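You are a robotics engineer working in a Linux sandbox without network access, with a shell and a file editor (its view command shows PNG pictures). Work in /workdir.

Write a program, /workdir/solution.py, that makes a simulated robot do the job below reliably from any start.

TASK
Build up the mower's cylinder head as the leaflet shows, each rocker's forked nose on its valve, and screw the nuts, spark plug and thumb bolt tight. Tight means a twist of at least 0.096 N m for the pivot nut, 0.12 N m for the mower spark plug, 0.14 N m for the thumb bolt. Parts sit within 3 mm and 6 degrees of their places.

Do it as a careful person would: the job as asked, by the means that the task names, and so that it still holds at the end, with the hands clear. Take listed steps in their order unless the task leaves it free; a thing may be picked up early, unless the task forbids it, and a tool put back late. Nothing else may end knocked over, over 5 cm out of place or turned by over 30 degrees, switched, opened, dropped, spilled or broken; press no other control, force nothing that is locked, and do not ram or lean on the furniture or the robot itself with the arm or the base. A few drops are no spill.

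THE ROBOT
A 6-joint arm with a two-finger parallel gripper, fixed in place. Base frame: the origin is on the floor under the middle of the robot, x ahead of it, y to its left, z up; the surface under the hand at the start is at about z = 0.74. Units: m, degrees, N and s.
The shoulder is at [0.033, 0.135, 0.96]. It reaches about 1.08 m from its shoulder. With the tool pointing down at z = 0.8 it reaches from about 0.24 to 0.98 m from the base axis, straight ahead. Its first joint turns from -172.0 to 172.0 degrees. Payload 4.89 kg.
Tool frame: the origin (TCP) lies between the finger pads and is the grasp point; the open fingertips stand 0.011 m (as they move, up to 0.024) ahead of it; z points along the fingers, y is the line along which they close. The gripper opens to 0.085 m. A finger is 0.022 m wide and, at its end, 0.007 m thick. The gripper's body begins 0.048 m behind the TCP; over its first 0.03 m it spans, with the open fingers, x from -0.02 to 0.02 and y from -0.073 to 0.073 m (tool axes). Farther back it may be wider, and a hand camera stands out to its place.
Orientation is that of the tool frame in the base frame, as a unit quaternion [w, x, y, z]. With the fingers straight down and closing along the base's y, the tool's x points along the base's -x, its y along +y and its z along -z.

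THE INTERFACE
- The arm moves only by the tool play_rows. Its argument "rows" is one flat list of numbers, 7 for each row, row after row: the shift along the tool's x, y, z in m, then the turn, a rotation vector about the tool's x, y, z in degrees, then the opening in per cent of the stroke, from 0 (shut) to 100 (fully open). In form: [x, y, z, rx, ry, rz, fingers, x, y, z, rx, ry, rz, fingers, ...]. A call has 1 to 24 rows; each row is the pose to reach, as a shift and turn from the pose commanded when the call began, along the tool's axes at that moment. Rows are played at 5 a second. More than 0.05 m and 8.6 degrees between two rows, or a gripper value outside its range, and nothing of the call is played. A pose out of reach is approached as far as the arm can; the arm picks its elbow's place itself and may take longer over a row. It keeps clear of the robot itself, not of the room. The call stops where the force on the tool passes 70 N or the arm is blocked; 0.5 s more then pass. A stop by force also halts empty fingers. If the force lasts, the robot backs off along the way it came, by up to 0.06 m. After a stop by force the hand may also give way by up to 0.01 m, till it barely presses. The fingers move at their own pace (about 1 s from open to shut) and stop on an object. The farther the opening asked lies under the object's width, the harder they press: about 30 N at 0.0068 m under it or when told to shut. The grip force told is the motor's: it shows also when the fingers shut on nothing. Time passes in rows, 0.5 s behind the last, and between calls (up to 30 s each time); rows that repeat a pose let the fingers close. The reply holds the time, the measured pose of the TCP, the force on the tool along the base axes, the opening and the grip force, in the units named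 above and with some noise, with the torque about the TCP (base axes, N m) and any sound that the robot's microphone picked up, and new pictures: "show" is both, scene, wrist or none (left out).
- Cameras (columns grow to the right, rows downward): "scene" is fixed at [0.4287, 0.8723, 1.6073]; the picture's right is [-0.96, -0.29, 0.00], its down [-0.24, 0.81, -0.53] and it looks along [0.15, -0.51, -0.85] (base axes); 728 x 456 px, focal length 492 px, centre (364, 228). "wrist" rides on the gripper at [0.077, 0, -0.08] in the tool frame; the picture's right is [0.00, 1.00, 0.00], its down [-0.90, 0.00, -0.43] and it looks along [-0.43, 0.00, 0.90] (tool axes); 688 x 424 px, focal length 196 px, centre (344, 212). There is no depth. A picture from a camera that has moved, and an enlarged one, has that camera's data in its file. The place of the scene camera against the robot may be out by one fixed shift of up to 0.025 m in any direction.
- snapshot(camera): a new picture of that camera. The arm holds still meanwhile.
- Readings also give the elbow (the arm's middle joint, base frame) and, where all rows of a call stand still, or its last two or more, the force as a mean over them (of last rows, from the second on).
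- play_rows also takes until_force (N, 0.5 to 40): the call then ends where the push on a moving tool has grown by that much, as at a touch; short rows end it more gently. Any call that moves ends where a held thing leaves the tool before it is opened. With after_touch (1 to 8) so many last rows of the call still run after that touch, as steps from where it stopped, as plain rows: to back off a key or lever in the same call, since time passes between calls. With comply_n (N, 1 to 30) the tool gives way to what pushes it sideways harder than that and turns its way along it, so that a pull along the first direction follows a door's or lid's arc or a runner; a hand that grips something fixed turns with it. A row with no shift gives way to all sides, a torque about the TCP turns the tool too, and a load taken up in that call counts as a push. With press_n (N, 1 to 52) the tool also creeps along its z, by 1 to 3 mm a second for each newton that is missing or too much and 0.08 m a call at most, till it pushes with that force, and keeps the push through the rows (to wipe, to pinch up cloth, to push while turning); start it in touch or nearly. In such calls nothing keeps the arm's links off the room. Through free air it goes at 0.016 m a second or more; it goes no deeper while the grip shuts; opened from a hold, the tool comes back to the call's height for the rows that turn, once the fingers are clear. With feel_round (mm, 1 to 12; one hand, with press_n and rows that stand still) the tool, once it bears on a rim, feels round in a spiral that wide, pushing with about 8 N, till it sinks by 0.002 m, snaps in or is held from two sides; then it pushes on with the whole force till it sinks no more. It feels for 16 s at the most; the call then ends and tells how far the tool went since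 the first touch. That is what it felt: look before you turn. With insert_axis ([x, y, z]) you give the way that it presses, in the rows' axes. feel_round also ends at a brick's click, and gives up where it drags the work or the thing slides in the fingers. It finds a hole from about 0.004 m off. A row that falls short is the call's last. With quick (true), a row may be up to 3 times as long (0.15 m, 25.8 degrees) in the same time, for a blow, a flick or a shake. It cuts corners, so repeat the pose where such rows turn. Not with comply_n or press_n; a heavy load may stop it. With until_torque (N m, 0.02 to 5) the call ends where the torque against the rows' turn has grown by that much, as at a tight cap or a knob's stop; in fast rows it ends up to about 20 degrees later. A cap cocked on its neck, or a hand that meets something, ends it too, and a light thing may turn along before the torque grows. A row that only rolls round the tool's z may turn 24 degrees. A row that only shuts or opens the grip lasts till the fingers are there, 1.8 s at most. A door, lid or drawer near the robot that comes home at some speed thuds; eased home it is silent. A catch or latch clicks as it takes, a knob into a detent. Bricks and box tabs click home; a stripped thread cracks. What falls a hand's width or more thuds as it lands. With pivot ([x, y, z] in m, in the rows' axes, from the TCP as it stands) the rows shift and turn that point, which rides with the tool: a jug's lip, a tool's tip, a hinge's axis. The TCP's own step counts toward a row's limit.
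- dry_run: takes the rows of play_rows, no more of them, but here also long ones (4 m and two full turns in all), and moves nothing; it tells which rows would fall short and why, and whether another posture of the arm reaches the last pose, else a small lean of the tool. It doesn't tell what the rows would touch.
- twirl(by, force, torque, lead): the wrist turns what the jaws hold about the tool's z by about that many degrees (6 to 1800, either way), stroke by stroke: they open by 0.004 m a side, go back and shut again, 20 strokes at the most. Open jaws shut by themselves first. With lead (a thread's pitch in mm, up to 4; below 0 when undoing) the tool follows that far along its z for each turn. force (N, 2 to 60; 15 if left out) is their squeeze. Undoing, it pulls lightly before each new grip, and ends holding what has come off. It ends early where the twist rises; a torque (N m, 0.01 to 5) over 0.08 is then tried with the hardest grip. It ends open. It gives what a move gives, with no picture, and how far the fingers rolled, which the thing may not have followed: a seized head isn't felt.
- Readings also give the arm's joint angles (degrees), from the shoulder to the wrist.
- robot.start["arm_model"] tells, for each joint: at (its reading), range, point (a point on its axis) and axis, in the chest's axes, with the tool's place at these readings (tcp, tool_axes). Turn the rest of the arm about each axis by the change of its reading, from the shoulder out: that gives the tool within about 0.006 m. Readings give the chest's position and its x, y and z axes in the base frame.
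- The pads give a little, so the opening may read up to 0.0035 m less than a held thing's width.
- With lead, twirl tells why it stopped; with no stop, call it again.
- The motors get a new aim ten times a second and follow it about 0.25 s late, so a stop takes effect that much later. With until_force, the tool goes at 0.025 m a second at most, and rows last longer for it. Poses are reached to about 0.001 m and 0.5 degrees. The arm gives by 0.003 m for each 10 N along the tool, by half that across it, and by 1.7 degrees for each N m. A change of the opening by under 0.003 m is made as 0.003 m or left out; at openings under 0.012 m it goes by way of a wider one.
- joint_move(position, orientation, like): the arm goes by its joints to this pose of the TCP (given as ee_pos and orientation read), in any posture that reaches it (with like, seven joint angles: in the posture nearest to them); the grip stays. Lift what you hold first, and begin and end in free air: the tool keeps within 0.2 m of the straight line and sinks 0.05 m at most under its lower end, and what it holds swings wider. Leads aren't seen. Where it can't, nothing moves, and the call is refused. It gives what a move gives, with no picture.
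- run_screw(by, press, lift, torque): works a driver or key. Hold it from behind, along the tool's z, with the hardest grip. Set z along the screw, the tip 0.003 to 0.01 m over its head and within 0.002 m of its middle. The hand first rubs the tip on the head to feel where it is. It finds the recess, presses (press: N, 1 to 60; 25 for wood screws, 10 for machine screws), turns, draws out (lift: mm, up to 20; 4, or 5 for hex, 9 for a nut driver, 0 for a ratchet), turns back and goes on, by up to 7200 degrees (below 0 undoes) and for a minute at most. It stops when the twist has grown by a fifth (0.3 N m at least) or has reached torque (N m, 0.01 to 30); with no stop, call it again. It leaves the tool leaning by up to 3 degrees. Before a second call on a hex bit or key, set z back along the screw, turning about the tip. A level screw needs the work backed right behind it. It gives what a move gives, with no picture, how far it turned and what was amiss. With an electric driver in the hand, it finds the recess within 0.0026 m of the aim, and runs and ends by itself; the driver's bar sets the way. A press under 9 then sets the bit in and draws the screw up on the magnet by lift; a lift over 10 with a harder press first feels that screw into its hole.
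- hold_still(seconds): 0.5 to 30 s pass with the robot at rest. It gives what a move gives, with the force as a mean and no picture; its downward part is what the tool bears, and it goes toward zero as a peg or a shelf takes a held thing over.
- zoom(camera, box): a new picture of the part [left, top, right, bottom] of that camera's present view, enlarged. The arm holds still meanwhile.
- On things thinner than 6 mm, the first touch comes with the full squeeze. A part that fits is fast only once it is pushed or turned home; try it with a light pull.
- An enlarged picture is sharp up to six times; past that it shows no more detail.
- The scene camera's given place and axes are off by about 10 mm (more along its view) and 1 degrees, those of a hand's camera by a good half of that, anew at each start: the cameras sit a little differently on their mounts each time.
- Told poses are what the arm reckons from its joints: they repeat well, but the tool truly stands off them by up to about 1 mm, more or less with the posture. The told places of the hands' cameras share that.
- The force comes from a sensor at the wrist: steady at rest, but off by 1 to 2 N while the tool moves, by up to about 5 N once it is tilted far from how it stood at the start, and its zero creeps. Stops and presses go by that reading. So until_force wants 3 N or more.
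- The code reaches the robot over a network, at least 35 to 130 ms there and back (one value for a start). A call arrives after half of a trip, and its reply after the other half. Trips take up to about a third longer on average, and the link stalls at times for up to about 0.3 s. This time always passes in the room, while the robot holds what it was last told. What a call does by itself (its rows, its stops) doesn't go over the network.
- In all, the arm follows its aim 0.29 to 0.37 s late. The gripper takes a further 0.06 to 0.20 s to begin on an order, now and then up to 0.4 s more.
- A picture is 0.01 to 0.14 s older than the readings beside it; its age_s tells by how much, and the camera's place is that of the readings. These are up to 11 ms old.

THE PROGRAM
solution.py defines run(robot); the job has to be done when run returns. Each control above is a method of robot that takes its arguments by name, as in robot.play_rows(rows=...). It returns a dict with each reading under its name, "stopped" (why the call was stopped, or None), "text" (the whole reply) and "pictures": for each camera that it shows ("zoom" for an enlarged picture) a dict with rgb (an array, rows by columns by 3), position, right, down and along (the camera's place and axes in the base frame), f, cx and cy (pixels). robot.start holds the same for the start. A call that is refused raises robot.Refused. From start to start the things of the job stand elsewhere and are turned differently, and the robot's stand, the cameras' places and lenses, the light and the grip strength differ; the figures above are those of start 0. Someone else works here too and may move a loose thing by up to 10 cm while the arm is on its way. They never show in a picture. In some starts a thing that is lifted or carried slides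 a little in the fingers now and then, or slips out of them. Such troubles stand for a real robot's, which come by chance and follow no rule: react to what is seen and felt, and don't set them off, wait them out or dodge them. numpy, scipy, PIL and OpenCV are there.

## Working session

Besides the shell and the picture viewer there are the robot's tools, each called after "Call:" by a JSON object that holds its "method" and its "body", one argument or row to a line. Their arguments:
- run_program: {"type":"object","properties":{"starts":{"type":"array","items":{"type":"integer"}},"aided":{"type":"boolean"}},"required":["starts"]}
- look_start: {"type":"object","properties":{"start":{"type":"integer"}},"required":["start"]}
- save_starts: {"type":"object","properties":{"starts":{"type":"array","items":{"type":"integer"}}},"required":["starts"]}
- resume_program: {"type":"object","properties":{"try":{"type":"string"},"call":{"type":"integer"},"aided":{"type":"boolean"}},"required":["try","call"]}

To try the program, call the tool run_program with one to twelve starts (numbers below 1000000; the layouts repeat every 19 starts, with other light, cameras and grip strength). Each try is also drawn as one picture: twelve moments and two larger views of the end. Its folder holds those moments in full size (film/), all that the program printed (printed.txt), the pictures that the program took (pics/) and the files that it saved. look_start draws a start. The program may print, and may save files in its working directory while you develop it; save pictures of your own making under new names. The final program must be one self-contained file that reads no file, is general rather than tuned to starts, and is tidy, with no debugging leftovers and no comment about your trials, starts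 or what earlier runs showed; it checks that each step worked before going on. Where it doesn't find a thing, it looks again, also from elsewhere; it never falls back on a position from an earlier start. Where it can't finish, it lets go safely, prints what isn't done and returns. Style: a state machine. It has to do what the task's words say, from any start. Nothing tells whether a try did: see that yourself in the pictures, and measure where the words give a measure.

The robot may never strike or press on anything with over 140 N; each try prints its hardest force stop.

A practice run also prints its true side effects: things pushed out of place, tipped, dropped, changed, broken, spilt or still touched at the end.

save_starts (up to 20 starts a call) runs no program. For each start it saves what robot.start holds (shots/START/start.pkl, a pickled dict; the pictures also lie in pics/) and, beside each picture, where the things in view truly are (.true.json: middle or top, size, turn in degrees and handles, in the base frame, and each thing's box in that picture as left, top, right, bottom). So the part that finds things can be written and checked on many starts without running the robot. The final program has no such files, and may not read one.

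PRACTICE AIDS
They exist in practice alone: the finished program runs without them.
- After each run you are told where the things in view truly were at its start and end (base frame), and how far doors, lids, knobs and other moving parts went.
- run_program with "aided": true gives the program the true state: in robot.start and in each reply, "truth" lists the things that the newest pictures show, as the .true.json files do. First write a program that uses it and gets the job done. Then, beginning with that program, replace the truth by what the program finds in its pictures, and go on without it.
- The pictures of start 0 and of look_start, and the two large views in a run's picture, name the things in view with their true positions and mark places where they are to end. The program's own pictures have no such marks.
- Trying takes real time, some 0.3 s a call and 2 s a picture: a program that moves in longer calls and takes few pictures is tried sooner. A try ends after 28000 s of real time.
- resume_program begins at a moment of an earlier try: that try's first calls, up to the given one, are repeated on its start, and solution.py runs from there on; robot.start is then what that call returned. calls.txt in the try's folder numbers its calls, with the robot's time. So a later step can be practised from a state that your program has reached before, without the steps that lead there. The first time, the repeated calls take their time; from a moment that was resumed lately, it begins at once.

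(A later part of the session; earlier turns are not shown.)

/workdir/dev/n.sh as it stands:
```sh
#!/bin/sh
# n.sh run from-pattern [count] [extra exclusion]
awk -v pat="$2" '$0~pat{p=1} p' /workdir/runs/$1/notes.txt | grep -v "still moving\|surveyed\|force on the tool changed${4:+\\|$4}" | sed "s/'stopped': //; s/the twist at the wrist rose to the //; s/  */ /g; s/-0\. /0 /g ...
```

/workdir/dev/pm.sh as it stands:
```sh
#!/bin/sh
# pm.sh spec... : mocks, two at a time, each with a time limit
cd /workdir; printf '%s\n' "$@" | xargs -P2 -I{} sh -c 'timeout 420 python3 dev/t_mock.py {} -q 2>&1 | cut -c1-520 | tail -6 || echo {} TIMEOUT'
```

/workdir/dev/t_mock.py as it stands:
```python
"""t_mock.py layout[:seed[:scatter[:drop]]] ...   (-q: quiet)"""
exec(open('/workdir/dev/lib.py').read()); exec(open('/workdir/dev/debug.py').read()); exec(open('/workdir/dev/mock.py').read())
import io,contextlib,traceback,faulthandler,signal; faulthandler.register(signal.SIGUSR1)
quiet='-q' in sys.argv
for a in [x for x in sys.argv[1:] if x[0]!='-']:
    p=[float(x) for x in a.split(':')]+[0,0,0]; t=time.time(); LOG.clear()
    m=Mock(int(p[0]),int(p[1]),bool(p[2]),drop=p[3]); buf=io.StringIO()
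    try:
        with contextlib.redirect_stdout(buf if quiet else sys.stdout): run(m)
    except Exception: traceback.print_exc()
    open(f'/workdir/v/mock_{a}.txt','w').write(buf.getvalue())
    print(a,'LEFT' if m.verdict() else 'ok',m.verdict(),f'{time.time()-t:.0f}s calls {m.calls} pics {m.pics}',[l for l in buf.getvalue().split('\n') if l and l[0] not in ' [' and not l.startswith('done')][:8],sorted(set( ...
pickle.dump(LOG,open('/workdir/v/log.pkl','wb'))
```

```bash
cd /workdir && sh dev/n.sh 024_start233 "." 70
```

```text
 . calibration inf 2 False #0
find_bench: the views of the head disagree
[recover] rocker
 . calibration inf 1 False #1
find_bench: the views of the head disagree
[recover] rocker
 . calibration inf 2 False #2
find_bench: the views of the head disagree
[recover] rocker
 . calibration 0.14 4 [0.78 -1.3 13.81 0.12 -0.04 -0.23] #3
[survey] rocker
 . feet [np.float64(246.0), np.float64(246.0), np.float64(202.0), np.float64(198.0), np.float64(196.0), np.float64(190.0), np.float64(186.0), np.float64(184.0), np.float6
 . survey #4
 . second look nut 0.42 [-47.51 29.68 107.87]
[choose] rocker
 . head 0.63 [0.1 0.21 -0.2 0. 0.03 0.01] #12
 . truth - mine [-13.2 9. -25.8] tilt 100 1 yaw 167
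 . check rocker 0.17 [-0.55 -0.38 -0.78 -1.19 0.57 0 ] None #13
[survey] rocker
 . survey #15
 . head survey #23
 . head 0.65 [0. -0.19 -0.09 0.02 -0.01 -0.06] #26
 . second look nut 0.28 [91.5 -201.29 -9.05]
[choose] rocker
 . located rocker 0.57 [-9.59 41.04 88.36] 91.49 #27
 . truth - mine [1.6 0 -1.4] tilt 100 91 yaw 40
 . plan False opening 65.3 up in tool [-0.43 0.08 -0.9 ] penalty 12.0 askew [-0.29 -1.61 -7.83]
 . last look 0.5 [-0.02 -0.26 -1.01 0.23 -0.01 0 ] #29
 . gripped 45.1 58.3 short 1.02
pick: the fingers did not close on the rocker
[recover] rocker
[survey] rocker
 . survey #30
 . head survey #38
 . head 0.66 [0.16 0.21 -0.18 0.05 0.02 0. ] #41
 . second look cover 0.77 [264.23 35.86 33.17]
[choose] rocker
 . located rocker 0.61 [-8.96 40.94 87.9 ] 88.56 #42
 . truth - mine [1. 0.1 -0.9] tilt 90 89 yaw 19
 . plan False opening 65.3 up in tool [0.13 -0.06 -0.99] penalty 5.0 askew [0.11 -1.19 -7.91]
 . last look 0.51 [0. -0.01 0.09 0.22 -0.02 0.01] #44
 . gripped 57.1 58.3 short 1.45
 ! t 754.9 stopped in row 5: the held thing left the tool; the commanded pose is now the measured one {}
pick: the rocker slipped out
[recover] rocker
 . head 0.53 [0 -0.16 -0.09 -0.01 -0.01 -0.21] #45
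 . truth - mine [-14. 9.3 -25.9] tilt 90 0 yaw 98
 . check rocker 0.13 [-0.45 -0.16 -0.82 -0.44 0.15 1.38] None #46
[survey] rocker
 . survey #48
 . head survey #56
 . head 0.65 [0.09 -0.01 -0.2 0.02 -0.01 -0.09] #59
 . second look cover 0.23 [-214.46 31.16 40.66]
 . second look rocker 0.64 [-9.41 41.41 87.52]
 . second look nut 0.14 [73.55 -184.7 23.51]
[choose] rocker
 . located rocker 0.6 [-9.43 40.88 87.59] 93.33 #60
 . truth - mine [0.4 0.1 -0.6] tilt 90 93 yaw -35
 . plan False opening 72.3 up in tool [-0.33 0.05 -0.94] penalty 12.0 askew [-0.56 -1.22 -7.89]
 . last look 0.56 [0. 0.23 -0.74 -0.01 0. 0. ] #62
 . gripped 49.6 58.3 short 0.24
 ! t 867.7 stopped in row 3: the held thing left the tool; the commanded pose is now the measured one {}
 ! t 870.0 stopped in row 2: the held thing left the tool; the commanded pose is now the measured one {}
pick: the rocker slipped out
[recover] rocker
 . head 0.62 [0.21 0.37 -0.23 0. 0.04 -0.01] #63
 . truth - mine [-15.1 8.2 -26.2] tilt 90 1 yaw 99
 . check rocker 0.12 [0.23 0.49 -0.46 0.73 -0.21 -1.16] None #64
[survey] rocker
 . survey #66
```

```bash
cd /workdir && sh dev/n.sh 024_start233 "." 220 | tail -n +71 | grep -v "second look\|survey\|\. head " | head -110; cat runs/024_start233/printed.txt | head
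```

```text
[choose] rocker
 . located rocker 0.69 [-9.83 41.1 87.65] 90.65 #78
 . truth - mine [0.8 -0.1 -0.7] tilt 90 91 yaw -9
 . plan False opening 65.3 up in tool [0.03 -0.06 -1. ] penalty 5.7 askew [-0.18 -1.15 -7.91]
 . last look 0.52 [0.01 -0.08 0.54 -0.03 0. 0. ] #80
 . gripped 58.8 58.3 short 0.21
 . hold 0.24 [-0.41 -0.02 0.45] [0.01 0.1 0.04] 0.27 [0.41 -35.88 -1.35] [-3.84 -0.01 -5.15] #81
pick: the rocker is not to be made out in the fingers
[recover] rocker
 . set down 2.42 up in tool [0 0. -1.] up in part [1. 0. 0.]
 . located rocker 0.65 [-178.72 -94.34 9.41] 90.18 #82
 . truth - mine [0.7 0.3 -0.4] tilt 90 90 yaw -2
 . plan True opening 72.3 up in tool [0.87 0.08 -0.5 ] penalty 5.7 askew [0. 0. 0.]
 . last look 0.55 [-0.01 -0.32 0.49 0.2 -0.01 0 ] #84
 . gripped 58.5 58.3 short -0.21
 . hold 0.65 [0.17 -0.25 -0.11] [0.06 0.23 -0.04] 0.65 [0.39 -0.12 0.06] [0.19 0.26 -0.17] #85
 . truth - mine [0.7 0.8 -1. ] tilt 90 90 yaw 0
 . hold 0.71 [0.09 -0.24 0.06] [-0.04 -0.04 0.02] 0.72 [0.31 -0.49 0.29] [-0.19 -0.06 0.18] #86
 . truth - mine [0. -0.4 -1.9] tilt 0 0 yaw 0
 . lowered -0.18 ride 0.0 [-0.11 0.23]
 . hold 0.7 [0.08 -0.08 -0.1 ] [-0.04 -0.01 -0.09] 0.43 [-0.1 16.29 0.03] [-0.64 0.02 -10.44] #88
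 . truth - mine [-0.6 -0.2 -2.2] tilt 0 1 yaw 0
 . now at [-0.5 -0.04 0.1 ] 0.43
 . truth - mine [0.1 0.1 -1. ] tilt 0 1 yaw 0
 . check rocker 0.66 [-0.48 -0.09 -0.64 -0.02 -0.86 0.44] -0.64 #90
done: rocker
[choose] nut
 . located nut 0.48 [-15.63 -111.5 7.22] 2.79 #92
 . truth - mine [0.6 -0.5 -1.2] tilt 0 3 yaw 180
 . plan True opening 30.8 up in tool [0.04 0.02 -1. ] penalty 0.0 askew [0. 0. 0.]
 . last look 0.56 [0.15 -0.75 0.05 0 0 -0.03] #94
 . gripped 17.1 16.8 short -0.35
 . hold 0.65 [0.51 0.04 0.01] [0.3 0.1 0.02] 0.74 [0.94 -2.2 -0.09] [0.65 0.1 -0.36] #95
 . truth - mine [0.3 0.2 -1. ] tilt 0 0 yaw 180
 . hold 0.62 [0.21 0.35 0.14] [-0.07 0.03 0.08] 0.63 [0.63 0.19 0.56] [-0.14 0.04 0.2 ] #96
 . truth - mine [0.4 -0.8 -1. ] tilt 3 3 yaw -180
 . lowered 7.4 ride 8.5 [0.03 0.52]
 . hold 0.54 [-0.09 0.86 0.35] [-0.24 0.1 -0.1 ] 0.7 [-1.09 2.65 0.47] [-0.38 0.07 0.04] #98
 . truth - mine [0.7 -0.7 -1.7] tilt 0 1 yaw -179
 . now at [-0.19 0.47 7.37] 0.75
 . twirl {None, 'time': 1204.9, 'fingers rolled': 1050.0, 'strokes': 7}
 . twirl {None, 'time': 1270.7, 'fingers rolled': 900.0, 'strokes': 6}
 . twirl {'torque asked for', 'time': 1309.9, 'fingers rolled': 280.0, 'strokes': 4}
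 . truth - mine [0.1 -0.7 -1.6] tilt 0 1 yaw -119
 . check nut 0.71 [-0.04 0.11 -0.23 0.16 -0.61 48.82] -0.23 #100
done: nut
[choose] nut
 . located nut 0.57 [46.04 -96.11 6.81] 2.94 #102
 . truth - mine [0.3 -0.7 -1.3] tilt 0 0 yaw -180
 . plan True opening 30.8 up in tool [0 0. -1.] penalty 0.0 askew [0. 0. 0.]
 . last look 0.75 [0.38 -0.6 0.02 0. 0. 0.01] #104
 . gripped 16.8 16.8 short -0.19
 . hold 0.69 [0.36 -0.09 0.19] [0.14 0.2 -0.18] 0.7 [0.53 -0.09 0.32] [0.24 0.19 -0.31] #105
 . truth - mine [-0.4 0.2 -0.8] tilt 0 0 yaw -180
 . hold 0.63 [-0.08 0.51 0.11] [0.03 -0.01 -0.12] 0.69 [-0.36 0.57 0.56] [0.4 -0.01 -0.67] #106
 . truth - mine [0.4 -0.7 -1.2] tilt 0 1 yaw 180
 . lowered 7.23 ride 8.5 [-0.05 0.68]
 . hold 0.65 [-0.11 0.08 -0.02] [0 -0.01 0.08] 0.67 [-0.28 0.2 -0.02] [-0.05 -0.01 0.14] #108
 . truth - mine [0.4 -0.7 -1.6] tilt 0 1 yaw 180
 . now at [-0.09 0.33 7.21] 0.79
 . twirl {None, 'time': 1427.4, 'fingers rolled': 1050.0, 'strokes': 7}
 . twirl {None, 'time': 1492.6, 'fingers rolled': 900.0, 'strokes': 6}
 . twirl {'torque asked for', 'time': 1532.2, 'fingers rolled': 280.0, 'strokes': 4}
 . truth - mine [0.2 -0.6 -1. ] tilt 0 0 yaw -180
 . check nut 0.61 [0.01 -0.08 -0.36 0.15 0.3 51.76] -0.36 #110
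done: nut
[choose] spark plug
 . located spark plug 0.66 [264.99 -93.29 54.3 ] 0.18 #112
 . truth - mine [0 -0.7 -0.3] tilt 0 0 yaw 0
 . plan True opening 38 up in tool [0. 0. -1.] penalty 0.0 askew [0. 0. 0.]
 . last look 0.53 [0.2 -0.33 0.02 0. 0 -0.03] #114
 . gripped 20.7 24 short 0.12
 . hold 0.5 [0.04 -0.13 -0.04] [-0.1 0.16 -0.12] 0.3 [-0.76 30.03 0.73] [-4.21 -0.56 10.17] #115
 . truth - mine [0 0.6 0.3] tilt 0 0 yaw 0
 . hold 0.62 [-0.1 0.91 0.04] [-0.01 -0.02 -0.23] 0.62 [-0.1 1.16 0.11] [-0.06 -0.01 -0.13] #116
 . truth - mine [0.6 -0.7 -1. ] tilt 0 1 yaw 0
 . lowered 5.09 ride 8.0 [-0.74 0.16]
 . hold 0.66 [0.47 -0.08 -0.17] [0.02 0.06 0.14] 0.54 [0.57 3.56 -0.24] [-1.32 0.04 2.44] #118
 . truth - mine [0 -1. 0.] tilt 1 1 yaw 0
 . now at [-0.28 0.2 5.2 ] 1.2
 . twirl {None, 'time': 1653.8, 'fingers rolled': 1040.0, 'strokes': 7}
 . twirl {'torque asked for', 'time': 1703.4, 'fingers rolled': 382.0, 'strokes': 5}
 . truth - mine [0.2 -0.8 0.4] tilt 0 0 yaw 121
 . check spark plug 0.61 [0.06 -0.09 -0.4 0.08 -0.24 26.35] -0.4 #120
done: spark plug
[choose] cover
 . located cover 0.75 [263.7 35.66 32.32] 0.39 #122
 . truth - mine [0.2 -0.7 -0.4] tilt 0 0 yaw -180
 . plan True opening 58 up in tool [0 0 -1.] penalty 0.0 askew [0. 0. 0.]
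 . last look 0.62 [-0.39 -0.22 0.13 0 0 0.1 ] #124
 . gripped 44.0 44 short 0.04
 . hold 0.73 [0.11 0.45 0.1 ] [0.49 0.06 -0.71] 0.74 [0.18 0.4 0.09] [0.54 0.06 -0.9 ] #125
 . truth - mine [-0.5 -0.6 -1.2] tilt 0 0 yaw 180
 . hold 0.74 [0.01 0.13 0.07] [-0.13 -0.05 -0.15] 0.74 [0.01 0.13 0.08] [-0.13 -0.05 -0.17] #126
 . truth - mine [0.3 0 -1.3] tilt 0 0 yaw -180
 . lowered 0.47 ride 0.0 [-0.15 0.4 ]
 . hold 0.72 [0.04 0.3 -0.07] [0.14 0.02 0. ] 0.74 [0.18 0.47 -0.15] [0.28 0.05 -0.05] #128
 . truth - mine [0.3 0 -1. ] tilt 0 1 yaw 180
 . now at [0.46 0.35 0.49] 0.62
 . truth - mine [0.4 0.1 -1.4] tilt 0 0 yaw 180
 . check cover 0.74 [0.46 0.35 -0.02 0.04 -0.44 0.31] -0.02 #130
done: cover
[choose] thumb bolt
 . located thumb bolt 0.52 [379.3 -109.29 4.81] 68.36 #132
 . truth - mine [0.7 -0.7 -0.8] tilt 69 68 yaw 51
 . plan False opening 19.8 up in tool [0.01 0.04 -1. ] penalty 4.0 askew [0. 0. 0.]
 . last look 0.58 [0.11 -0.76 0.46 -0.11 -0.04 -0.05] #134
 . gripped 5.6 5.8 short 0.4
 . hold 0.32 [-0.06 -0.08 0.12] [-0.02 0.09 -0.04] 0.39 [-0.07 -2.77 0.17] [0.38 0.08 -0.9 ] #135
pick: the thumb bolt is not to be made out in the fingers
```

View /workdir/runs/024_start233/film.png

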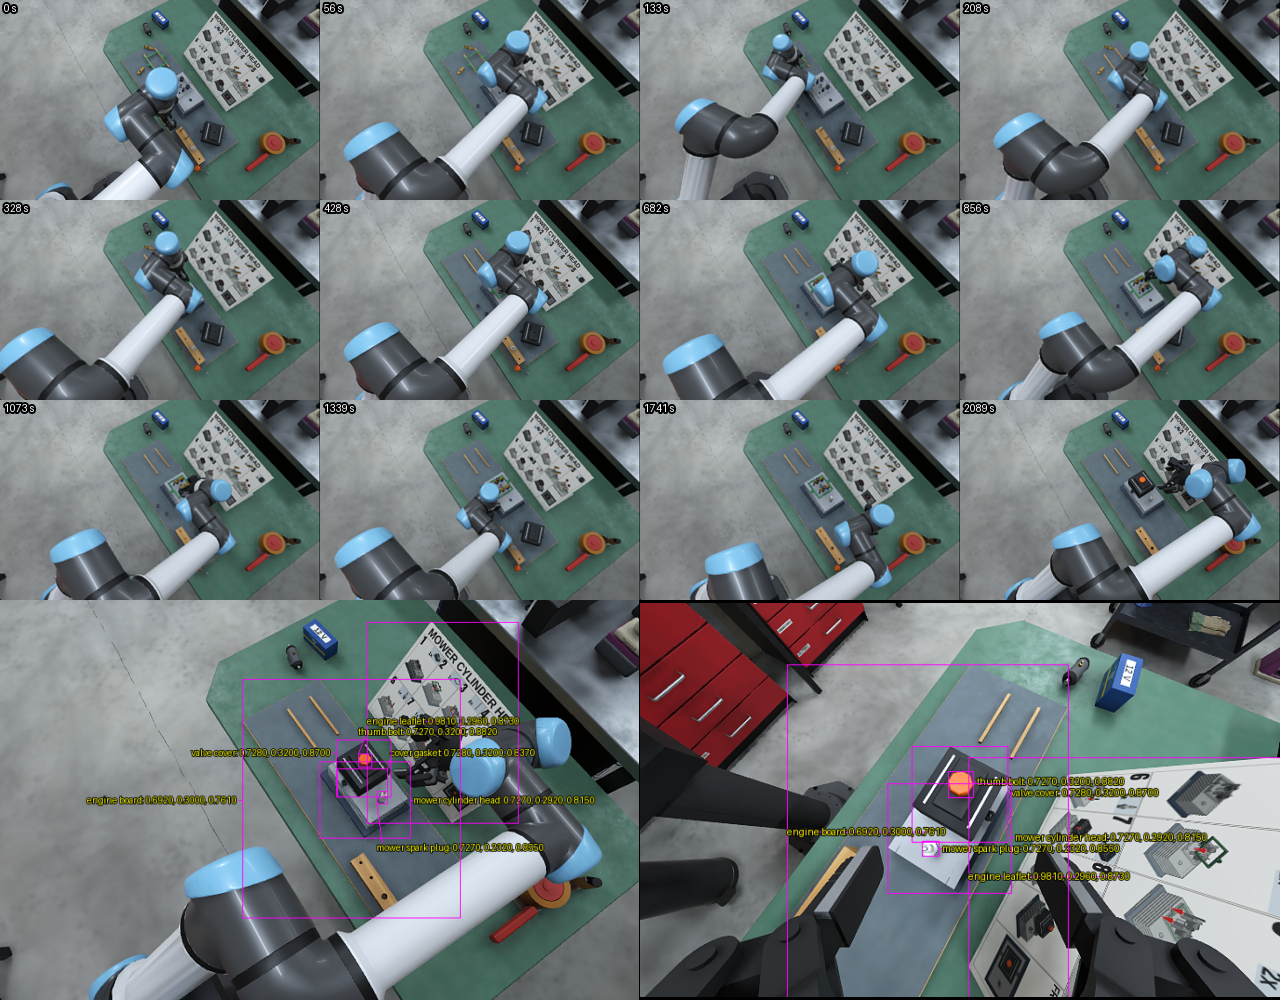

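```bash
cd /workdir && sed -n 1,330p src/i_job.py
```

```text
# ---------------------------------------------------------------- the job, as a state machine

SURE, LIKELY = 0.46, 0.36
TOUCH = 6.0
PATIENCE = 60


def least_score(kind):
    """The share of its edges that a part must show where it is expected; a bright, thin rod shows few."""
    return LIKELY - 0.1 * (kind is ROD)


def between_pads(T, grasp):
    """A part's pose in the tool frame, once the pads have centred it and set it square."""
    closing = T[:3, :3] @ grasp.tool[:3, 1]
    pinch = apply(T @ grasp.tool, (0, 0, fingertip(grasp.width) - 4))
    return at(*(pinch * (1, 0, 1))) @ tipping(closing, Y) @ at(*-pinch) @ T


def levelled(kind, score, T, views):
    """A fitted pose, made level where it nearly is; a round part also gets its x axis level."""
    if kind.is_round:
        T = T @ turn('z', heading(T[2, :2]) + 90 if angle(T[:3, 2], UP) % 180 > 10 else -heading(T[:3, 0]))
    axis = T[:3, 2] * np.sign(T[2, 2])
    if not kind.is_round and angle(axis, UP) < 7:
        middle = at(*apply(T, kind.shape.middle))
        flat = middle @ tipping(axis, UP) @ inverse(middle) @ T
        flat_score, flat = fit(kind.shape, flat, views, (2, 2, 2, 0.002, 0.002, 3), 1.0)
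        if flat_score > score - 0.04:
            return flat
    return T


class Job:
    """Each state is a method that returns the next one."""

    def __init__(self, robot):
        self.robot, self.cell = robot, Cell(robot)
        self.arm = self.cell.arm
        self.steps = list(STEPS)
        self.effort, self.surveys, self.false_leads = 0, 0, []
        self.bench_found = self.tight = self.was_moved = self.head_seen = self.rod_sighted = False
        self.part = self.plan = self.first_views = self.first_things = self.stations = self.height = None

    @property
    def kind(self):
        return self.steps[0][0]

    @property
    def seat(self):
        return self.cell.head.pose @ self.steps[0][1]

    def run(self):
        state = self.find_bench
        while state is not None:
            self.effort += 1
            state = state if self.effort < PATIENCE else self.finish
            try:
                state = state()
            except (Trouble, ValueError, self.robot.Refused) as trouble:
                print(f'{state.__name__}: {trouble}')
                note_trouble(trouble)
                state = None if state == self.finish else self.recover
        for kind, _ in self.steps:
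            print(f'not done: {kind.name}')

    # ---- the bench

    def board_guesses(self):
        """Rough poses of the board in the base frame: from the fixed camera, then from the hand's."""
        arm, picture = self.arm, self.robot.snapshot(camera='scene')['pictures']['scene']
        yield guess_board(View(picture, camera_pose(picture)))[1]
        start = arm.frame @ arm.aim
        for swing in (0, 40, -40, 80, -80):
            spot = apply(turn('z', swing), (*(480 * unit(start[:2, 3])), BOARD_HEIGHT + 440))
            self.cell.travel(inverse(arm.frame) @ placed(pointing(heading(spot), 10), spot))
            picture, pose = arm.picture()
            hand = (hand_shape(round(arm.width))[0], arm.frame @ arm.pose, 3)
            score, T = guess_board(View(picture, arm.frame @ pose, [hand]))
            if score > 1.4:
                yield T

    def seek_head(self, view, span):
        head = self.cell.head
        guesses = [head.pose @ turn('z', yaw) for yaw in np.linspace(-1, 1, 2 * int(span / 20) + 3) * span / 9]
        return search(HEAD, guesses, [view], span, (10, 10, 10, 1.5, 1.5, 3), 2)

    def find_bench(self):
        """Find the head, and learn from it how the hand's camera truly sits."""
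        cell, arm = self.cell, self.arm
        for guess in self.board_guesses():
            arm.shift_frame(inverse(arm.frame) @ guess)
            cell.board.pose, cell.head.pose = np.eye(4), HEAD_ON_BOARD
            score, T = self.seek_head(cell.look(apply(HEAD_ON_BOARD, (20, 0, 85)), 170, 400, without=cell.head), 70)
            if score > SURE:
                break
        else:
            raise Trouble('the cylinder head is not to be seen')
        cell.head.pose = placed(turn('z', heading(T[:3, 0])), (*T[:2, 3], 0))
        cell.board.pose = cell.head.pose @ inverse(HEAD_ON_BOARD)
        views, heads = [], []
        for liked in ((90, -10), (0, -20), (90, 40), (180, -20), (-90, 5)):
            view = cell.look(apply(cell.head.pose, (20, 0, 85)), 105, 225, without=cell.head, liked=pointing(*liked))
            score, T = self.seek_head(view, 28)
            if score > SURE:
                views.append(view)
                heads.append(T)
        miss, error, T = calibrate(views, heads, cell.head.pose) if len(views) > 3 else (np.inf, None, None)
        note('calibration', miss, len(views), error is not None and to_vector(error), view=views[-1], items=[(HEAD, heads[-1])])
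        if miss > 0.6:
            raise Trouble('the views of the head disagree')
        arm.camera_error, cell.head.pose = arm.camera_error @ error, T
        cell.board.pose = placed(turn('z', heading(T[:3, 0])), (*T[:2, 3], 0)) @ inverse(HEAD_ON_BOARD)
        cell.loose = [Thing(kind.shape, cell.board.pose @ T, kind, is_stored=True) for kind, T in STORED]
        self.bench_found = True
        return self.survey

    def bench_views(self, stagger):
        """Pictures that cover the bench, and the stations they were taken from."""
        cell, views, stations = self.cell, [], []
        for k, x in enumerate((-440, -150, 150, 440) if stagger else (-330, -110, 110, 330)):
            for y in (-90, 100)[::1 if k % 2 else -1]:
                point = apply(cell.board.pose, (x + stagger, y, 0))
                targets = point + np.array([(dx, dy, 8) for dx in (-90, -45, 0, 45, 90) for dy in (-45, 0, 45)])
                targets = targets[cell.head.distances(targets) > 0]
                views.append(cell.look(point, 170, 310, targets=targets, liked=pointing(90 + 2 * stagger, 15)))
                stations.append((self.arm.aim, point))
        return views, stations

    def survey(self):
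        """Look the whole bench over for the parts that are still wanted: as at first, then from other places."""
        cell = self.cell
        cell.spread(FULL_OPENING)
        cell.loose = [t for t in cell.loose if t.is_stored or t.kind is COVER]
        stagger = (0, 35, 0, -35)[self.surveys % 4]
        self.surveys += 1
        if self.first_views and not stagger:
            views = []
            for (T, point), earlier in zip(self.stations, self.first_views):
                cell.travel(T)
                views.append(cell.view(point, 170))
                views[-1].earlier = earlier
        else:
            views, stations = self.bench_views(stagger)
            if not self.first_views:
                self.first_views, self.stations, self.surveys = views, stations, 0
        cell.board.pose = fit(BOARD, cell.board.pose, views, (3, 3, 0.02, 0.002, 0.002, 1), 4)[1]
        if views is self.first_views:
            cell.neighbours = neighbours_shape(leaflet_feet(views, cell.board))
            note('feet', leaflet_feet(views, cell.board))
        cell.loose = [t for t in cell.loose if t.is_stored]
        note('survey', view=views)
        self.look_in_store()
        sets = [views]
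        if self.first_things:
            sets.insert(0, [])
            for _ in range(3):
                sets[0].append(cell.look(apply(cell.head.pose, (15, 0, 90)), 100, 250, sets[0], cell.head))
            note('head survey', view=sets[0])
            self.head_in(sets[0], 60)
        surveys = self.find_cover(sets)
        for kind in (GASKET, BOLT, ROCKER, PLUG, NUT):
            self.pick_out(kind, surveys)
        self.first_things = self.first_things or [copy.copy(t) for t in cell.loose]
        self.pick_out_rods(views)
        return self.choose

    def find_cover(self, sets):
        """Find the cover first, as it hides and bears other things; then lay each set of views on the bench."""
        cell = self.cell
        if self.missing(COVER) > 0:
            for view in itertools.chain(*sets):
                view.screens = view.without(COVER.shape).screens
            self.pick_out(COVER, [Survey(views, cell.board, [cell.head]) for views in sets])
        covers = [t for t in cell.things() if t.kind is COVER]
        for view in itertools.chain(*sets):
            view.screens = view.without(COVER.shape).screens + [(t.shape, t.pose, 0.3) for t in covers]
        return [Survey(views, cell.board, [cell.head] + [t for t in covers if t.pose[2, 2] > 0.95]) for views in sets]

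    def missing(self, kind):
        return sum(k is kind for k, _ in self.steps) - sum(t.kind is kind for t in self.cell.loose)

    def doubt(self, thing):
        """What speaks against a find where a closer look has found nothing before."""
        return 0.1 * sum(kind is thing.kind and norm(thing.middle - point) < 20 for kind, point in self.false_leads)

    def look_in_store(self):
        """See whether a missing part has dropped back into its holder."""
        cell = self.cell
        for kind, T in STORED:
            part = Thing(kind.shape, cell.board.pose @ T, kind, is_stored=True)
            if self.missing(kind) > 0 and all(norm(t.middle - part.middle) > 12 for t in cell.loose):
                score, T = self.make_out(part, self.close_views(part, 16))
                note('in store', kind.name, score, apply(T, kind.shape.middle) - part.middle)
                if score > SURE and norm(apply(T, kind.shape.middle) - part.middle) < 8:
                    cell.loose.append(part)

    def pick_out(self, kind, surveys):
        """Add the likeliest parts of a kind to the loose things."""
        cell, wanted, found = self.cell, self.missing(kind), []
        taken = cell.things()[2:] + [Thing(cell.neighbours, cell.board.pose)]
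        taken = [t for t in taken if t.kind is not GASKET or t in cell.loose]

        def has_enough(least):
            return sum(score > least for score, _ in found) >= wanted

        for thorough in (False,) if kind is GASKET else (False, True):
            if has_enough(0.54):
                break
            for score, T, views in itertools.chain(*(s.finds(kind, taken, thorough) for s in surveys)):
                thing = Thing(kind.shape, T, kind)
                score -= self.doubt(thing)
                is_new = all(score > other_score or norm(thing.middle - other.middle) > 12 for other_score, other in found)
                is_one_sided = angle(views[0].eye - thing.middle, views[-1].eye - thing.middle) < 15
                if score <= LIKELY or has_enough(score) or not is_new:
                    continue
                if is_one_sided:
                    score = self.second_look(thing, views) - self.doubt(thing)
                if score > LIKELY and cell.has_room(thing, 7 + 9 * (kind is GASKET)):
                    found.append((score, thing))
                    found = [a for a in found
                             if not any(b[0] > a[0] and norm(a[1].middle - b[1].middle) < 12 for b in found)]
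                if has_enough(0.66):
                    break
        for score, thing in sorted(found, key=lambda entry: -entry[0])[:wanted]:
            note('surveyed', kind.name, score, thing.middle, angle(thing.pose[:3, 2], UP))
            cell.loose.append(thing)

    def second_look(self, thing, views):
        """Look at a find from another side, mend its pose and tell its score."""
        kind = thing.kind
        try:
            views = views + [self.cell.look(thing.middle, kind.shape.radius + 35, 260, views)]
        except Trouble:
            return 0.0
        score, thing.pose = recognise(kind, apply(thing.pose, kind.anchor), views, 16)
        note('second look', kind.name, score, thing.middle)
        return score

    def pick_out_rods(self, views):
        """Add the rods that lie about to the loose things."""
        cell = self.cell
        fixed = [cell.head] + [Thing(shape, cell.board.pose) for shape in (FIXTURES, BOARD_EDGES, cell.neighbours)]
        for _ in range(self.missing(ROD)):
            known = cell.things()[2:] + (self.first_things if views[0].earlier else fixed)
            rods = RodSearch(views, cell.board, known, cell.obstacles())
            found = [(promise, Thing(ROD.shape, T, ROD)) for promise, T in rods.finds()]
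            found = [(promise - 2 * self.doubt(rod), rod) for promise, rod in found]
            promise, rod = max(found, key=lambda entry: entry[0], default=(0, None))
            if promise > 0.4:
                note('surveyed rod', promise, rod.middle, angle(rod.pose[:3, 2], UP))
                cell.loose.append(rod)

    # ---- taking a part

    def choose(self):
        """Take the next step's part: the one of its kind that stands nearest to the head."""
        if not self.steps:
            return self.finish
        parts = [t for t in self.cell.loose if t.kind is self.kind]
        self.part = min(parts, key=lambda t: norm(t.middle - self.seat[:3, 3]), default=None)
        return self.locate if parts else self.check

    def close_views(self, thing, margin):
        """Two views of a thing from different sides."""
        cell, shape, views = self.cell, thing.shape, []
        targets = apply(thing.pose, shape.points[::1 + len(shape.points) // 40])
        if self.arm.opening < 60:
            cell.spread(FULL_OPENING)
        for _ in range(2):
            views.append(cell.look(thing.middle, shape.radius + margin, 150 + 1.2 * shape.radius, views, thing, targets))
        return views

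    def make_out(self, part, views):
        """The score and the pose of a part that is near where it was last seen."""
        kind = part.kind
        if kind is ROD:
            is_standing = part.pose[2, 2] > 0.98
            return standing_rod(part.pose, views) if is_standing else lying_rod(part.pose, views, self.cell.obstacles(part))
        if part.is_stored:
            best = fit(kind.shape, part.pose, views, (0.3, 0.3, 0.5, 0.5, 0.5, 3), 2.5)
            if best[0] > SURE + 0.1:
                return best
        if kind is GASKET:
            return gasket_near(part.middle, views)
        best = search(kind.shape, [part.pose], views, 6, (2, 2, 2, 4, 4, 4))
        for span, thorough, enough in ((14, False, 1.0), (32, False, 0.5), (14, True, 0.5)):
            if best[0] < enough:
                other = recognise(kind, apply(part.pose, kind.anchor), views, span, thorough)
                best = other if other[0] > best[0] + 0.01 else best
        return best

    def locate(self):
        """Find the part's pose from near by."""
        part, kind = self.part, self.kind
        views = self.close_views(part, 16)
        score, T = self.make_out(part, views)
        note('located', kind.name, score, apply(T, kind.shape.middle), angle(T[:3, 2], UP), view=views, items=[(kind.shape, T)])
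        seen = Thing(kind.shape, T, kind)
        is_placed = self.height_over_seat(T) is not None or part.is_stored and norm(seen.middle - part.middle) < 8
        is_possible = is_placed or self.cell.has_room(seen, 5 + 9 * (score > 0.6), part)
        if score < (least_score(kind) if kind is ROD else SURE) or not is_possible:
            self.cell.loose.remove(part)
            self.false_leads.append((kind, part.middle))
            raise Trouble(f'the {kind.name} is not where it was')
        part.pose = levelled(kind, score, T, views)
        note_truth(self, kind, part.pose)
        if self.height_over_seat(part.pose) is not None:
            self.cell.loose.remove(part)
            return self.check
        self.plan = Planner(self.cell, part, self.seat).plan(self.was_moved)
        if self.plan is None:
            raise Trouble(f'no way to take the {kind.name}')
        return self.pick

    def pick(self):
        """Come down over the part, close on it and lift it."""
        cell, arm, part, kind, grasp = self.cell, self.arm, self.part, self.kind, self.plan.grasp
        tool = self.plan.askew @ grasp.tool
        note('plan', self.plan.is_direct, 'opening', self.plan.opening, 'up in tool', (part.pose @ tool)[2, :3], 'penalty', grasp.penalty, 'askew', to_vector(self.plan.askew)[3:])
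        cell.tried.append(part.pose @ tool)
        cell.spread(self.plan.opening)
        cell.travel(at(z=45) @ part.pose @ tool)
        view = cell.view(part.middle, kind.shape.radius + 6, part)
        if kind is ROD and part.pose[2, 2] > 0.98:
            score, T = standing_rod(part.pose, [view])
        else:
            shifts = (0.1, 0.1, 0.02) if kind is ROD else (0.7, 0.7, 0.1)
```

```bash
cd /workdir && sed -n 331,640p src/i_job.py
```

```text
            score, T = fit(kind.shape, part.pose, [view], (*shifts, 0.02, 0.02, 0.3), 1.5)
        note('last look', score, to_vector(inverse(part.pose) @ T), view=view, items=[(kind.shape, T)])
        if score < least_score(kind):
            return self.locate
        part.pose, goal = T, T @ tool
        arm.line(at(z=min(30, kind.shape.high[2] / 4 + 14)) @ goal, until_force=TOUCH + 4)
        arm.settle(at(z=arm.aim[2, 3] - goal[2, 3]) @ goal)
        arm.line(at(z=goal[2, 3] - arm.aim[2, 3]) @ arm.aim, 4, until_force=TOUCH)
        short = arm.pose[2, 3] - goal[2, 3]
        if short > 2.5:
            raise Trouble(f'the fingers met something {short:.0f} mm too early')
        arm.grip(grasp.width - 9)
        note('gripped', arm.width, grasp.width, 'short', short)
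        if abs(arm.width - grasp.width) > max(1.2, grasp.width / 6.5):
            raise Trouble(f'the fingers did not close on the {kind.name}')
        cell.loose.remove(part)
        held = inverse(arm.pose) @ part.pose @ self.plan.askew
        cell.held = Thing(kind.shape, between_pads(held, grasp), kind)
        start = arm.aim
        if not arm.line(at(z=12) @ start, 4, until_force=25) and self.is_holding():
            arm.line(start, 4, until_force=TOUCH)
            self.let_go()
            raise Trouble(f'the {kind.name} did not come up freely')
        arm.line(at(z=45) @ start)
        self.head_seen = self.rod_sighted = False
        self.measure_hold()
        return self.insert if self.plan.is_direct else self.set_down

    def is_holding(self):
        self.arm.grip(self.arm.opening)
        return self.arm.width > self.arm.opening + 1.5 and self.arm.width > 2

    def measure_hold(self):
        """See how the part sits in the fingers; it can only have slid and turned along the pads."""
        arm, held = self.arm, self.cell.held
        if not self.is_holding():
            raise Trouble(f'the {held.kind.name} slipped out')
        views = [self.cell.view(apply(arm.pose, held.middle), 1.1 * held.shape.radius + 6).seen_from(arm.pose)]
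        if held.kind is ROD:
            T = slid_rod(held.pose, views)
            note('hold', evidence(ROD_END, rod_ends(T)[0], views), T[:3, 3] - held.pose[:3, 3], view=views, items=[(held.shape, T)])
            held.pose = T
            note_truth(self, held.kind, arm.pose @ T)
            return
        score, T = fit(held.shape, held.pose, views, (0.3, 0.3, 0.3, 0.6, 0.7, 0.6), 1.0)
        pinch = at(z=fingertip(arm.width) - 4)
        slides = [pinch @ turn('y', pitch) @ inverse(pinch) @ held.pose for pitch in range(-40, 41, 4)]
        slid_score, slid = search(held.shape, slides, views, 9, (2, 0.3, 2, 1.5, 4, 1.5), 5, (0.02, 1000, 0.002))
        note('hold', score, to_vector(T @ inverse(held.pose))[3:], apply(T, held.shape.middle) - held.middle, slid_score, to_vector(slid @ inverse(held.pose))[3:], apply(slid, held.shape.middle) - held.middle, view=views, items=[(held.shape, T)])
        if slid_score > score + 0.08:
            score, T = slid_score, slid
        if score < LIKELY:
            raise Trouble(f'the {held.kind.name} is not to be made out in the fingers')
        held.pose = T
        note_truth(self, held.kind, arm.pose @ T)

    def set_down(self):
        """Put the part on a free spot of the board, as near to upright as the hand can turn it."""
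        cell, arm, held = self.cell, self.arm, self.cell.held
        part = Thing(held.shape, arm.pose @ held.pose, held.kind)
        planner = Planner(cell, part, self.seat)
        goal = planner.putting_down(inverse(held.pose), arm.width)
        cell.travel(at(z=40) @ goal)
        if not arm.line(at(z=10) @ goal, until_force=TOUCH + 4) and not self.is_holding():
            raise Trouble(f'the {held.kind.name} slipped out')
        arm.line(at(z=-2) @ goal, 3, until_force=TOUCH - 2)
        part.pose = planner.settled(arm.pose @ held.pose)
        note('set down', arm.pose[2, 3] - goal[2, 3], 'up in tool', goal[2, :3], 'up in part', part.pose[2, :3])
        self.let_go(25 * (held.kind is COVER))
        cell.loose.append(part)
        self.part, self.was_moved = part, True
        return self.locate

    def let_go(self, back=0.0):
        """Open the fingers, draw them back along themselves by some way, and go up."""
        arm = self.arm
        arm.grip(max(14.0, arm.width + RELEASE_GAP))
        self.cell.held = None
        if back:
            arm.line(arm.aim @ at(z=-back), 6, until_force=TOUCH + 4)
        arm.line(at(z=12) @ arm.aim, 6)
        self.rise(45)

    def rise(self, way):
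        """Go up, as far as the arm reaches."""
        self.arm.line(self.cell.raised(self.arm.aim, self.cell.lowest(self.arm.aim) + way))

    # ---- putting it in

    def head_in(self, views, span=20, part=None):
        """The head's pose as some views show it, or None; where it has been moved, that is kept in mind."""
        cell, head = self.cell, self.cell.head
        views = [v.without(HEAD) for v in views]
        part = Thing(cell.held.shape, self.arm.pose @ cell.held.pose) if cell.held else part
        for view in views if part else []:
            view.screens.append((part.shape, part.pose, 0.8))
        score, T = fit(HEAD, head.pose, views, (1, 1, 0.3, 0.05, 0.05, 0.3), 2.5)
        if score < SURE + 0.08:
            guesses = [head.pose @ turn('z', yaw) for yaw in np.arange(-span, span + 1, 5) * 0.4]
            moved_score, moved = search(HEAD, guesses, views, span, (6, 6, 0.05, 0.02, 0.02, 3), hold=LEVEL)
            score, T = (moved_score, moved) if moved_score > score + 0.05 else (score, T)
        note('head', score, to_vector(inverse(head.pose) @ T), view=views[0], items=[(HEAD, T)])
        if score < SURE:
            return None
        if norm(apply(T, HEAD.corners) - apply(head.pose, HEAD.corners)).max() > 2.2:
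            head.pose = placed(turn('z', heading(T[:3, 0])), (*T[:2, 3], head.pose[2, 3]))
        return T

    def find_head(self):
        """Look at the head from higher up, in case it has been moved."""
        cell = self.cell
        for distance, span in ((400, 110), (280, 20)):
            view = cell.look(apply(cell.head.pose, (20, 0, 85)), 100 + span, distance, without=cell.head)
            self.head_seen = self.head_in([view], span) is not None or self.head_seen
        if not self.head_seen:
            raise Trouble('the cylinder head is not to be seen')
        return self.insert

    def sight_rod(self):
        """See against the bare board where the held rod points."""
        cell, arm, held = self.cell, self.arm, self.cell.held
        part, views = Thing(held.shape, arm.pose @ held.pose, ROD), []
        offset = arm.aim[:3, 3] - apply(arm.aim, rod_ends(held.pose)[1][:3, 3])
        for spot in Planner(cell, part, self.seat).spots:
            goal = placed(arm.aim, spot + 25 * UP + offset)
            if len(views) < 3 and cell.clearance(goal, arm.opening, cell.obstacles(), held) >= FAR:
                cell.travel(goal)
                views.append(cell.view(apply(arm.pose, held.middle), 60).seen_from(arm.pose))
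        if views:
            T = swung_rod(held.pose, views)
            note('sighted', to_vector(T @ inverse(held.pose))[3:], view=views, items=[(held.shape, T)])
            held.pose = T
        self.rod_sighted = True
        return self.insert

    def is_axial(self):
        """Whether the part is held so that the wrist can turn it about its own axis."""
        held = self.cell.held
        off_axis = norm(apply(held.pose, (0, 0, held.kind.thread.grip))[:2])
        return self.plan.grasp.is_axial and abs(held.pose[2, 2]) > np.cos(np.radians(5)) and off_axis < 2

    def seating_pose(self, seat, S):
        """The pose of the tool that puts the held part on a seat."""
        held = self.cell.held
        T = seat @ S @ inverse(held.pose)
        if held.kind.thread and self.is_axial():
            end = apply(held.pose @ inverse(S), (0, 0, held.shape.low[2]))
            R = placed(tipping(T[:3, 2], -UP) @ T, 0)
            return placed(R, apply(T, end) - apply(R, end))
        return T

    def insert(self):
        """Hold the part over its seat, line it up by sight and lower it until it rests."""
        cell, arm, kind = self.cell, self.arm, self.kind
        ride = kind.thread.ride if kind.thread else 0.0
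        part = Thing(kind.shape, arm.pose @ cell.held.pose, kind)
        _, S = Planner(cell, part, self.seat).seating(inverse(cell.held.pose), arm.width)
        if S is None or kind is NUT and not self.is_axial():
            return self.set_down
        hover, over_studs = kind.entry + 6, STUD_TOP_Z + 12 - self.steps[0][1][2, 3] - kind.shape.low[2]
        cell.travel(at(z=max(hover, over_studs)) @ self.seating_pose(self.seat, S))
        for offset in ((0, 0), (0, 0), (1, 0), (-1, 0), (0, 0.7), (0, -0.7), (2, 0), (-2, 0)):
            self.measure_hold()
            head = self.head_in([cell.view(apply(cell.head.pose, (20, 0, 90)), 95)])
            if head is None and not self.head_seen:
                return self.find_head
            seat = (cell.head.pose if head is None else head) @ self.steps[0][1]
            if kind is NUT and not self.is_axial():
                return self.set_down
            goal = self.seating_pose(seat, S)
            goal = at(*(turn('z', heading(goal[:3, 1]) - 90)[:2, :2] @ offset * kind.play)) @ goal
            arm.line(at(z=hover) @ goal, until_force=TOUCH + 4)
            arm.settle(at(z=hover) @ goal)
            arm.line(at(z=ride - hover - 3) @ arm.aim, 3, until_force=TOUCH)
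            note('lowered', arm.pose[2, 3] - goal[2, 3], 'ride', ride, arm.pose[:2, 3] - goal[:2, 3])
            self.measure_hold()
            e = inverse(seat) @ arm.pose @ cell.held.pose @ inverse(S)
            height = e[2, 3]
            note('  now at', e[:3, 3], angle(e[:3, 2], UP))
            if height < kind.caught and angle(e[:3, 2], UP) < (3 if kind in (GASKET, COVER) else 7):
                break
            arm.line(at(z=hover + goal[2, 3] - arm.aim[2, 3]) @ arm.aim, 10)
            if kind is ROD and not self.rod_sighted:
                return self.sight_rod
        else:
            raise Trouble(f'the {kind.name} does not go in')
        self.height, self.tight = min(height, ride + 1), False
        if kind.thread and self.is_axial():
            return self.screw
        self.let_go()
        return self.check

    def screw(self):
        """Turn the part down its thread until the twist is reached."""
        cell, arm, kind = self.cell, self.arm, self.kind
        thread, width = kind.thread, kind.pinches[0].width

        def gripping(yaw):
            return placed(pointing(yaw), self.seat[:3, 3] + (self.height + thread.grip + fingertip(width)) * UP)

        if cell.held is None:
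            cell.spread(width + 14)
            yaws = [yaw for yaw in range(0, 360, 15) if arm.joints(at(z=45) @ gripping(yaw)) is not None]
            if not yaws:
                raise Trouble(f'the {kind.name} is out of reach')
            goal = gripping(min(yaws, key=lambda yaw: abs(arm.joints(at(z=45) @ gripping(yaw))[5])))
            cell.travel(at(z=45) @ goal)
            arm.settle(at(z=20) @ goal)
            arm.line(at(z=-20) @ arm.aim, 4, until_force=TOUCH)
            if arm.pose[2, 3] - goal[2, 3] > 2.5:
                raise Trouble(f'the fingers met something over the {kind.name}')
        cell.held = None
        for _ in range(4):
            self.tight, turned = arm.twirl(thread)
            if self.tight:
                break
            self.height = max(0.0, self.height - thread.lead * turned / 360)
            arm.settle(gripping(heading(-arm.pose[:3, 0])))
        arm.grip(width + 12)
        arm.line(at(z=12) @ arm.aim, 6)
        self.rise(45)
        return self.check

    def height_over_seat(self, T):
        """How high a part stands on the present step's seat; None where it is not on it."""
        kind = self.kind
        for S in kind.turns:
            e = inverse(self.seat) @ T @ inverse(S)
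            is_turned = len(kind.turns) < 10 and abs(heading(e[:3, 0])) > 4
            is_upright = angle(e[:3, 2], UP) < (2 if kind in (GASKET, COVER) else 6)
            highest = kind.thread.ride + 3 if kind.thread else 1.6
            if is_upright and not is_turned and norm(e[:2, 3]) < 2.2 and -2.5 < e[2, 3] < highest:
                return e[2, 3]
        return None

    def check(self):
        """See from two sides that the part sits where it should."""
        cell, kind = self.cell, self.kind
        part = Thing(kind.shape, self.seat, kind)
        views = self.close_views(part, 14)
        head = self.head_in(views, part=part)
        head = cell.head.pose if head is None else head
        expected = head @ self.steps[0][1]
        if kind.thread:
            guesses = [at(z=z) @ expected @ S for z in np.arange(0, 10, 2.25) for S in spins(7.5, 60)]
            score, T = search(kind.shape, guesses, views, 2, (1, 1, 1.5, 1, 1, 5))
        elif kind is ROD:
            score, T = standing_rod(expected, views)
        else:
            score, T = fit(kind.shape, expected, views, (1, 1, 1, 1.5, 1.5, 3), 2.5)
        score *= kind is not GASKET or is_green(T, views)
        is_seen = score > LIKELY + 0.06 * (kind is not ROD)
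        height = self.height_over_seat(cell.head.pose @ inverse(head) @ T) if is_seen else None
        note_truth(self, kind, T)
        note('check', kind.name, score, to_vector(inverse(head @ self.steps[0][1]) @ T), height, view=views, items=[(kind.shape, T)])
        if height is None and self.part is None and score < SURE:
            return self.survey
        if height is None:
            part.pose = T if score > LIKELY else part.pose
            cell.loose.append(part)
            self.part = part
            return self.locate
        if kind.thread and not (self.tight and height < 1.6):
            self.height = height
            self.effort += 6
            return self.screw
        print(f'done: {kind.name}')
        cell.seated.append(self.steps.pop(0))
        self.effort, self.surveys, self.tight, self.was_moved, self.false_leads, cell.tried = 0, 0, False, False, [], []
        return self.choose

    # ---- when something has gone wrong, and at the end

    def recover(self):
        """Get clear, then put down what is held or look the bench over again."""
        cell = self.cell
        if not self.bench_found:
            return self.find_bench
        over_seat = cell.held is not None and norm(self.arm.aim[:2, 3] - self.seat[:2, 3]) < 90
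        if cell.held is not None and self.is_holding():
            self.rise(max(10, STUD_TOP_Z + 15 - cell.lowest(self.arm.aim)) if over_seat else 10)
            return self.set_down
        self.let_go()
        self.part = None
        return self.check if over_seat else self.survey

    def finish(self):
        """Leave the hand empty and clear of the work."""
        cell, arm = self.cell, self.arm
        if cell.held is not None and self.is_holding():
            try:
                self.recover()()
            except Trouble:
                arm.line(at(z=-cell.lowest(arm.aim) + TABLE_Z) @ arm.aim, 4, until_force=TOUCH)
        if arm.opening < 60:
            self.let_go()
        arm.line(cell.raised(arm.aim, 260))
        return None


def run(robot):
    Job(robot).run()
```

```bash
cd /workdir && timeout 550 sh dev/pm.sh 5:1 0:2
```

```text
5:1 ok [] 90s calls 309 pics 115 [] ['touch hand-board']
0:2 ok [] 97s calls 332 pics 115 [] ['COLLISION bolt-board -2.0']
```

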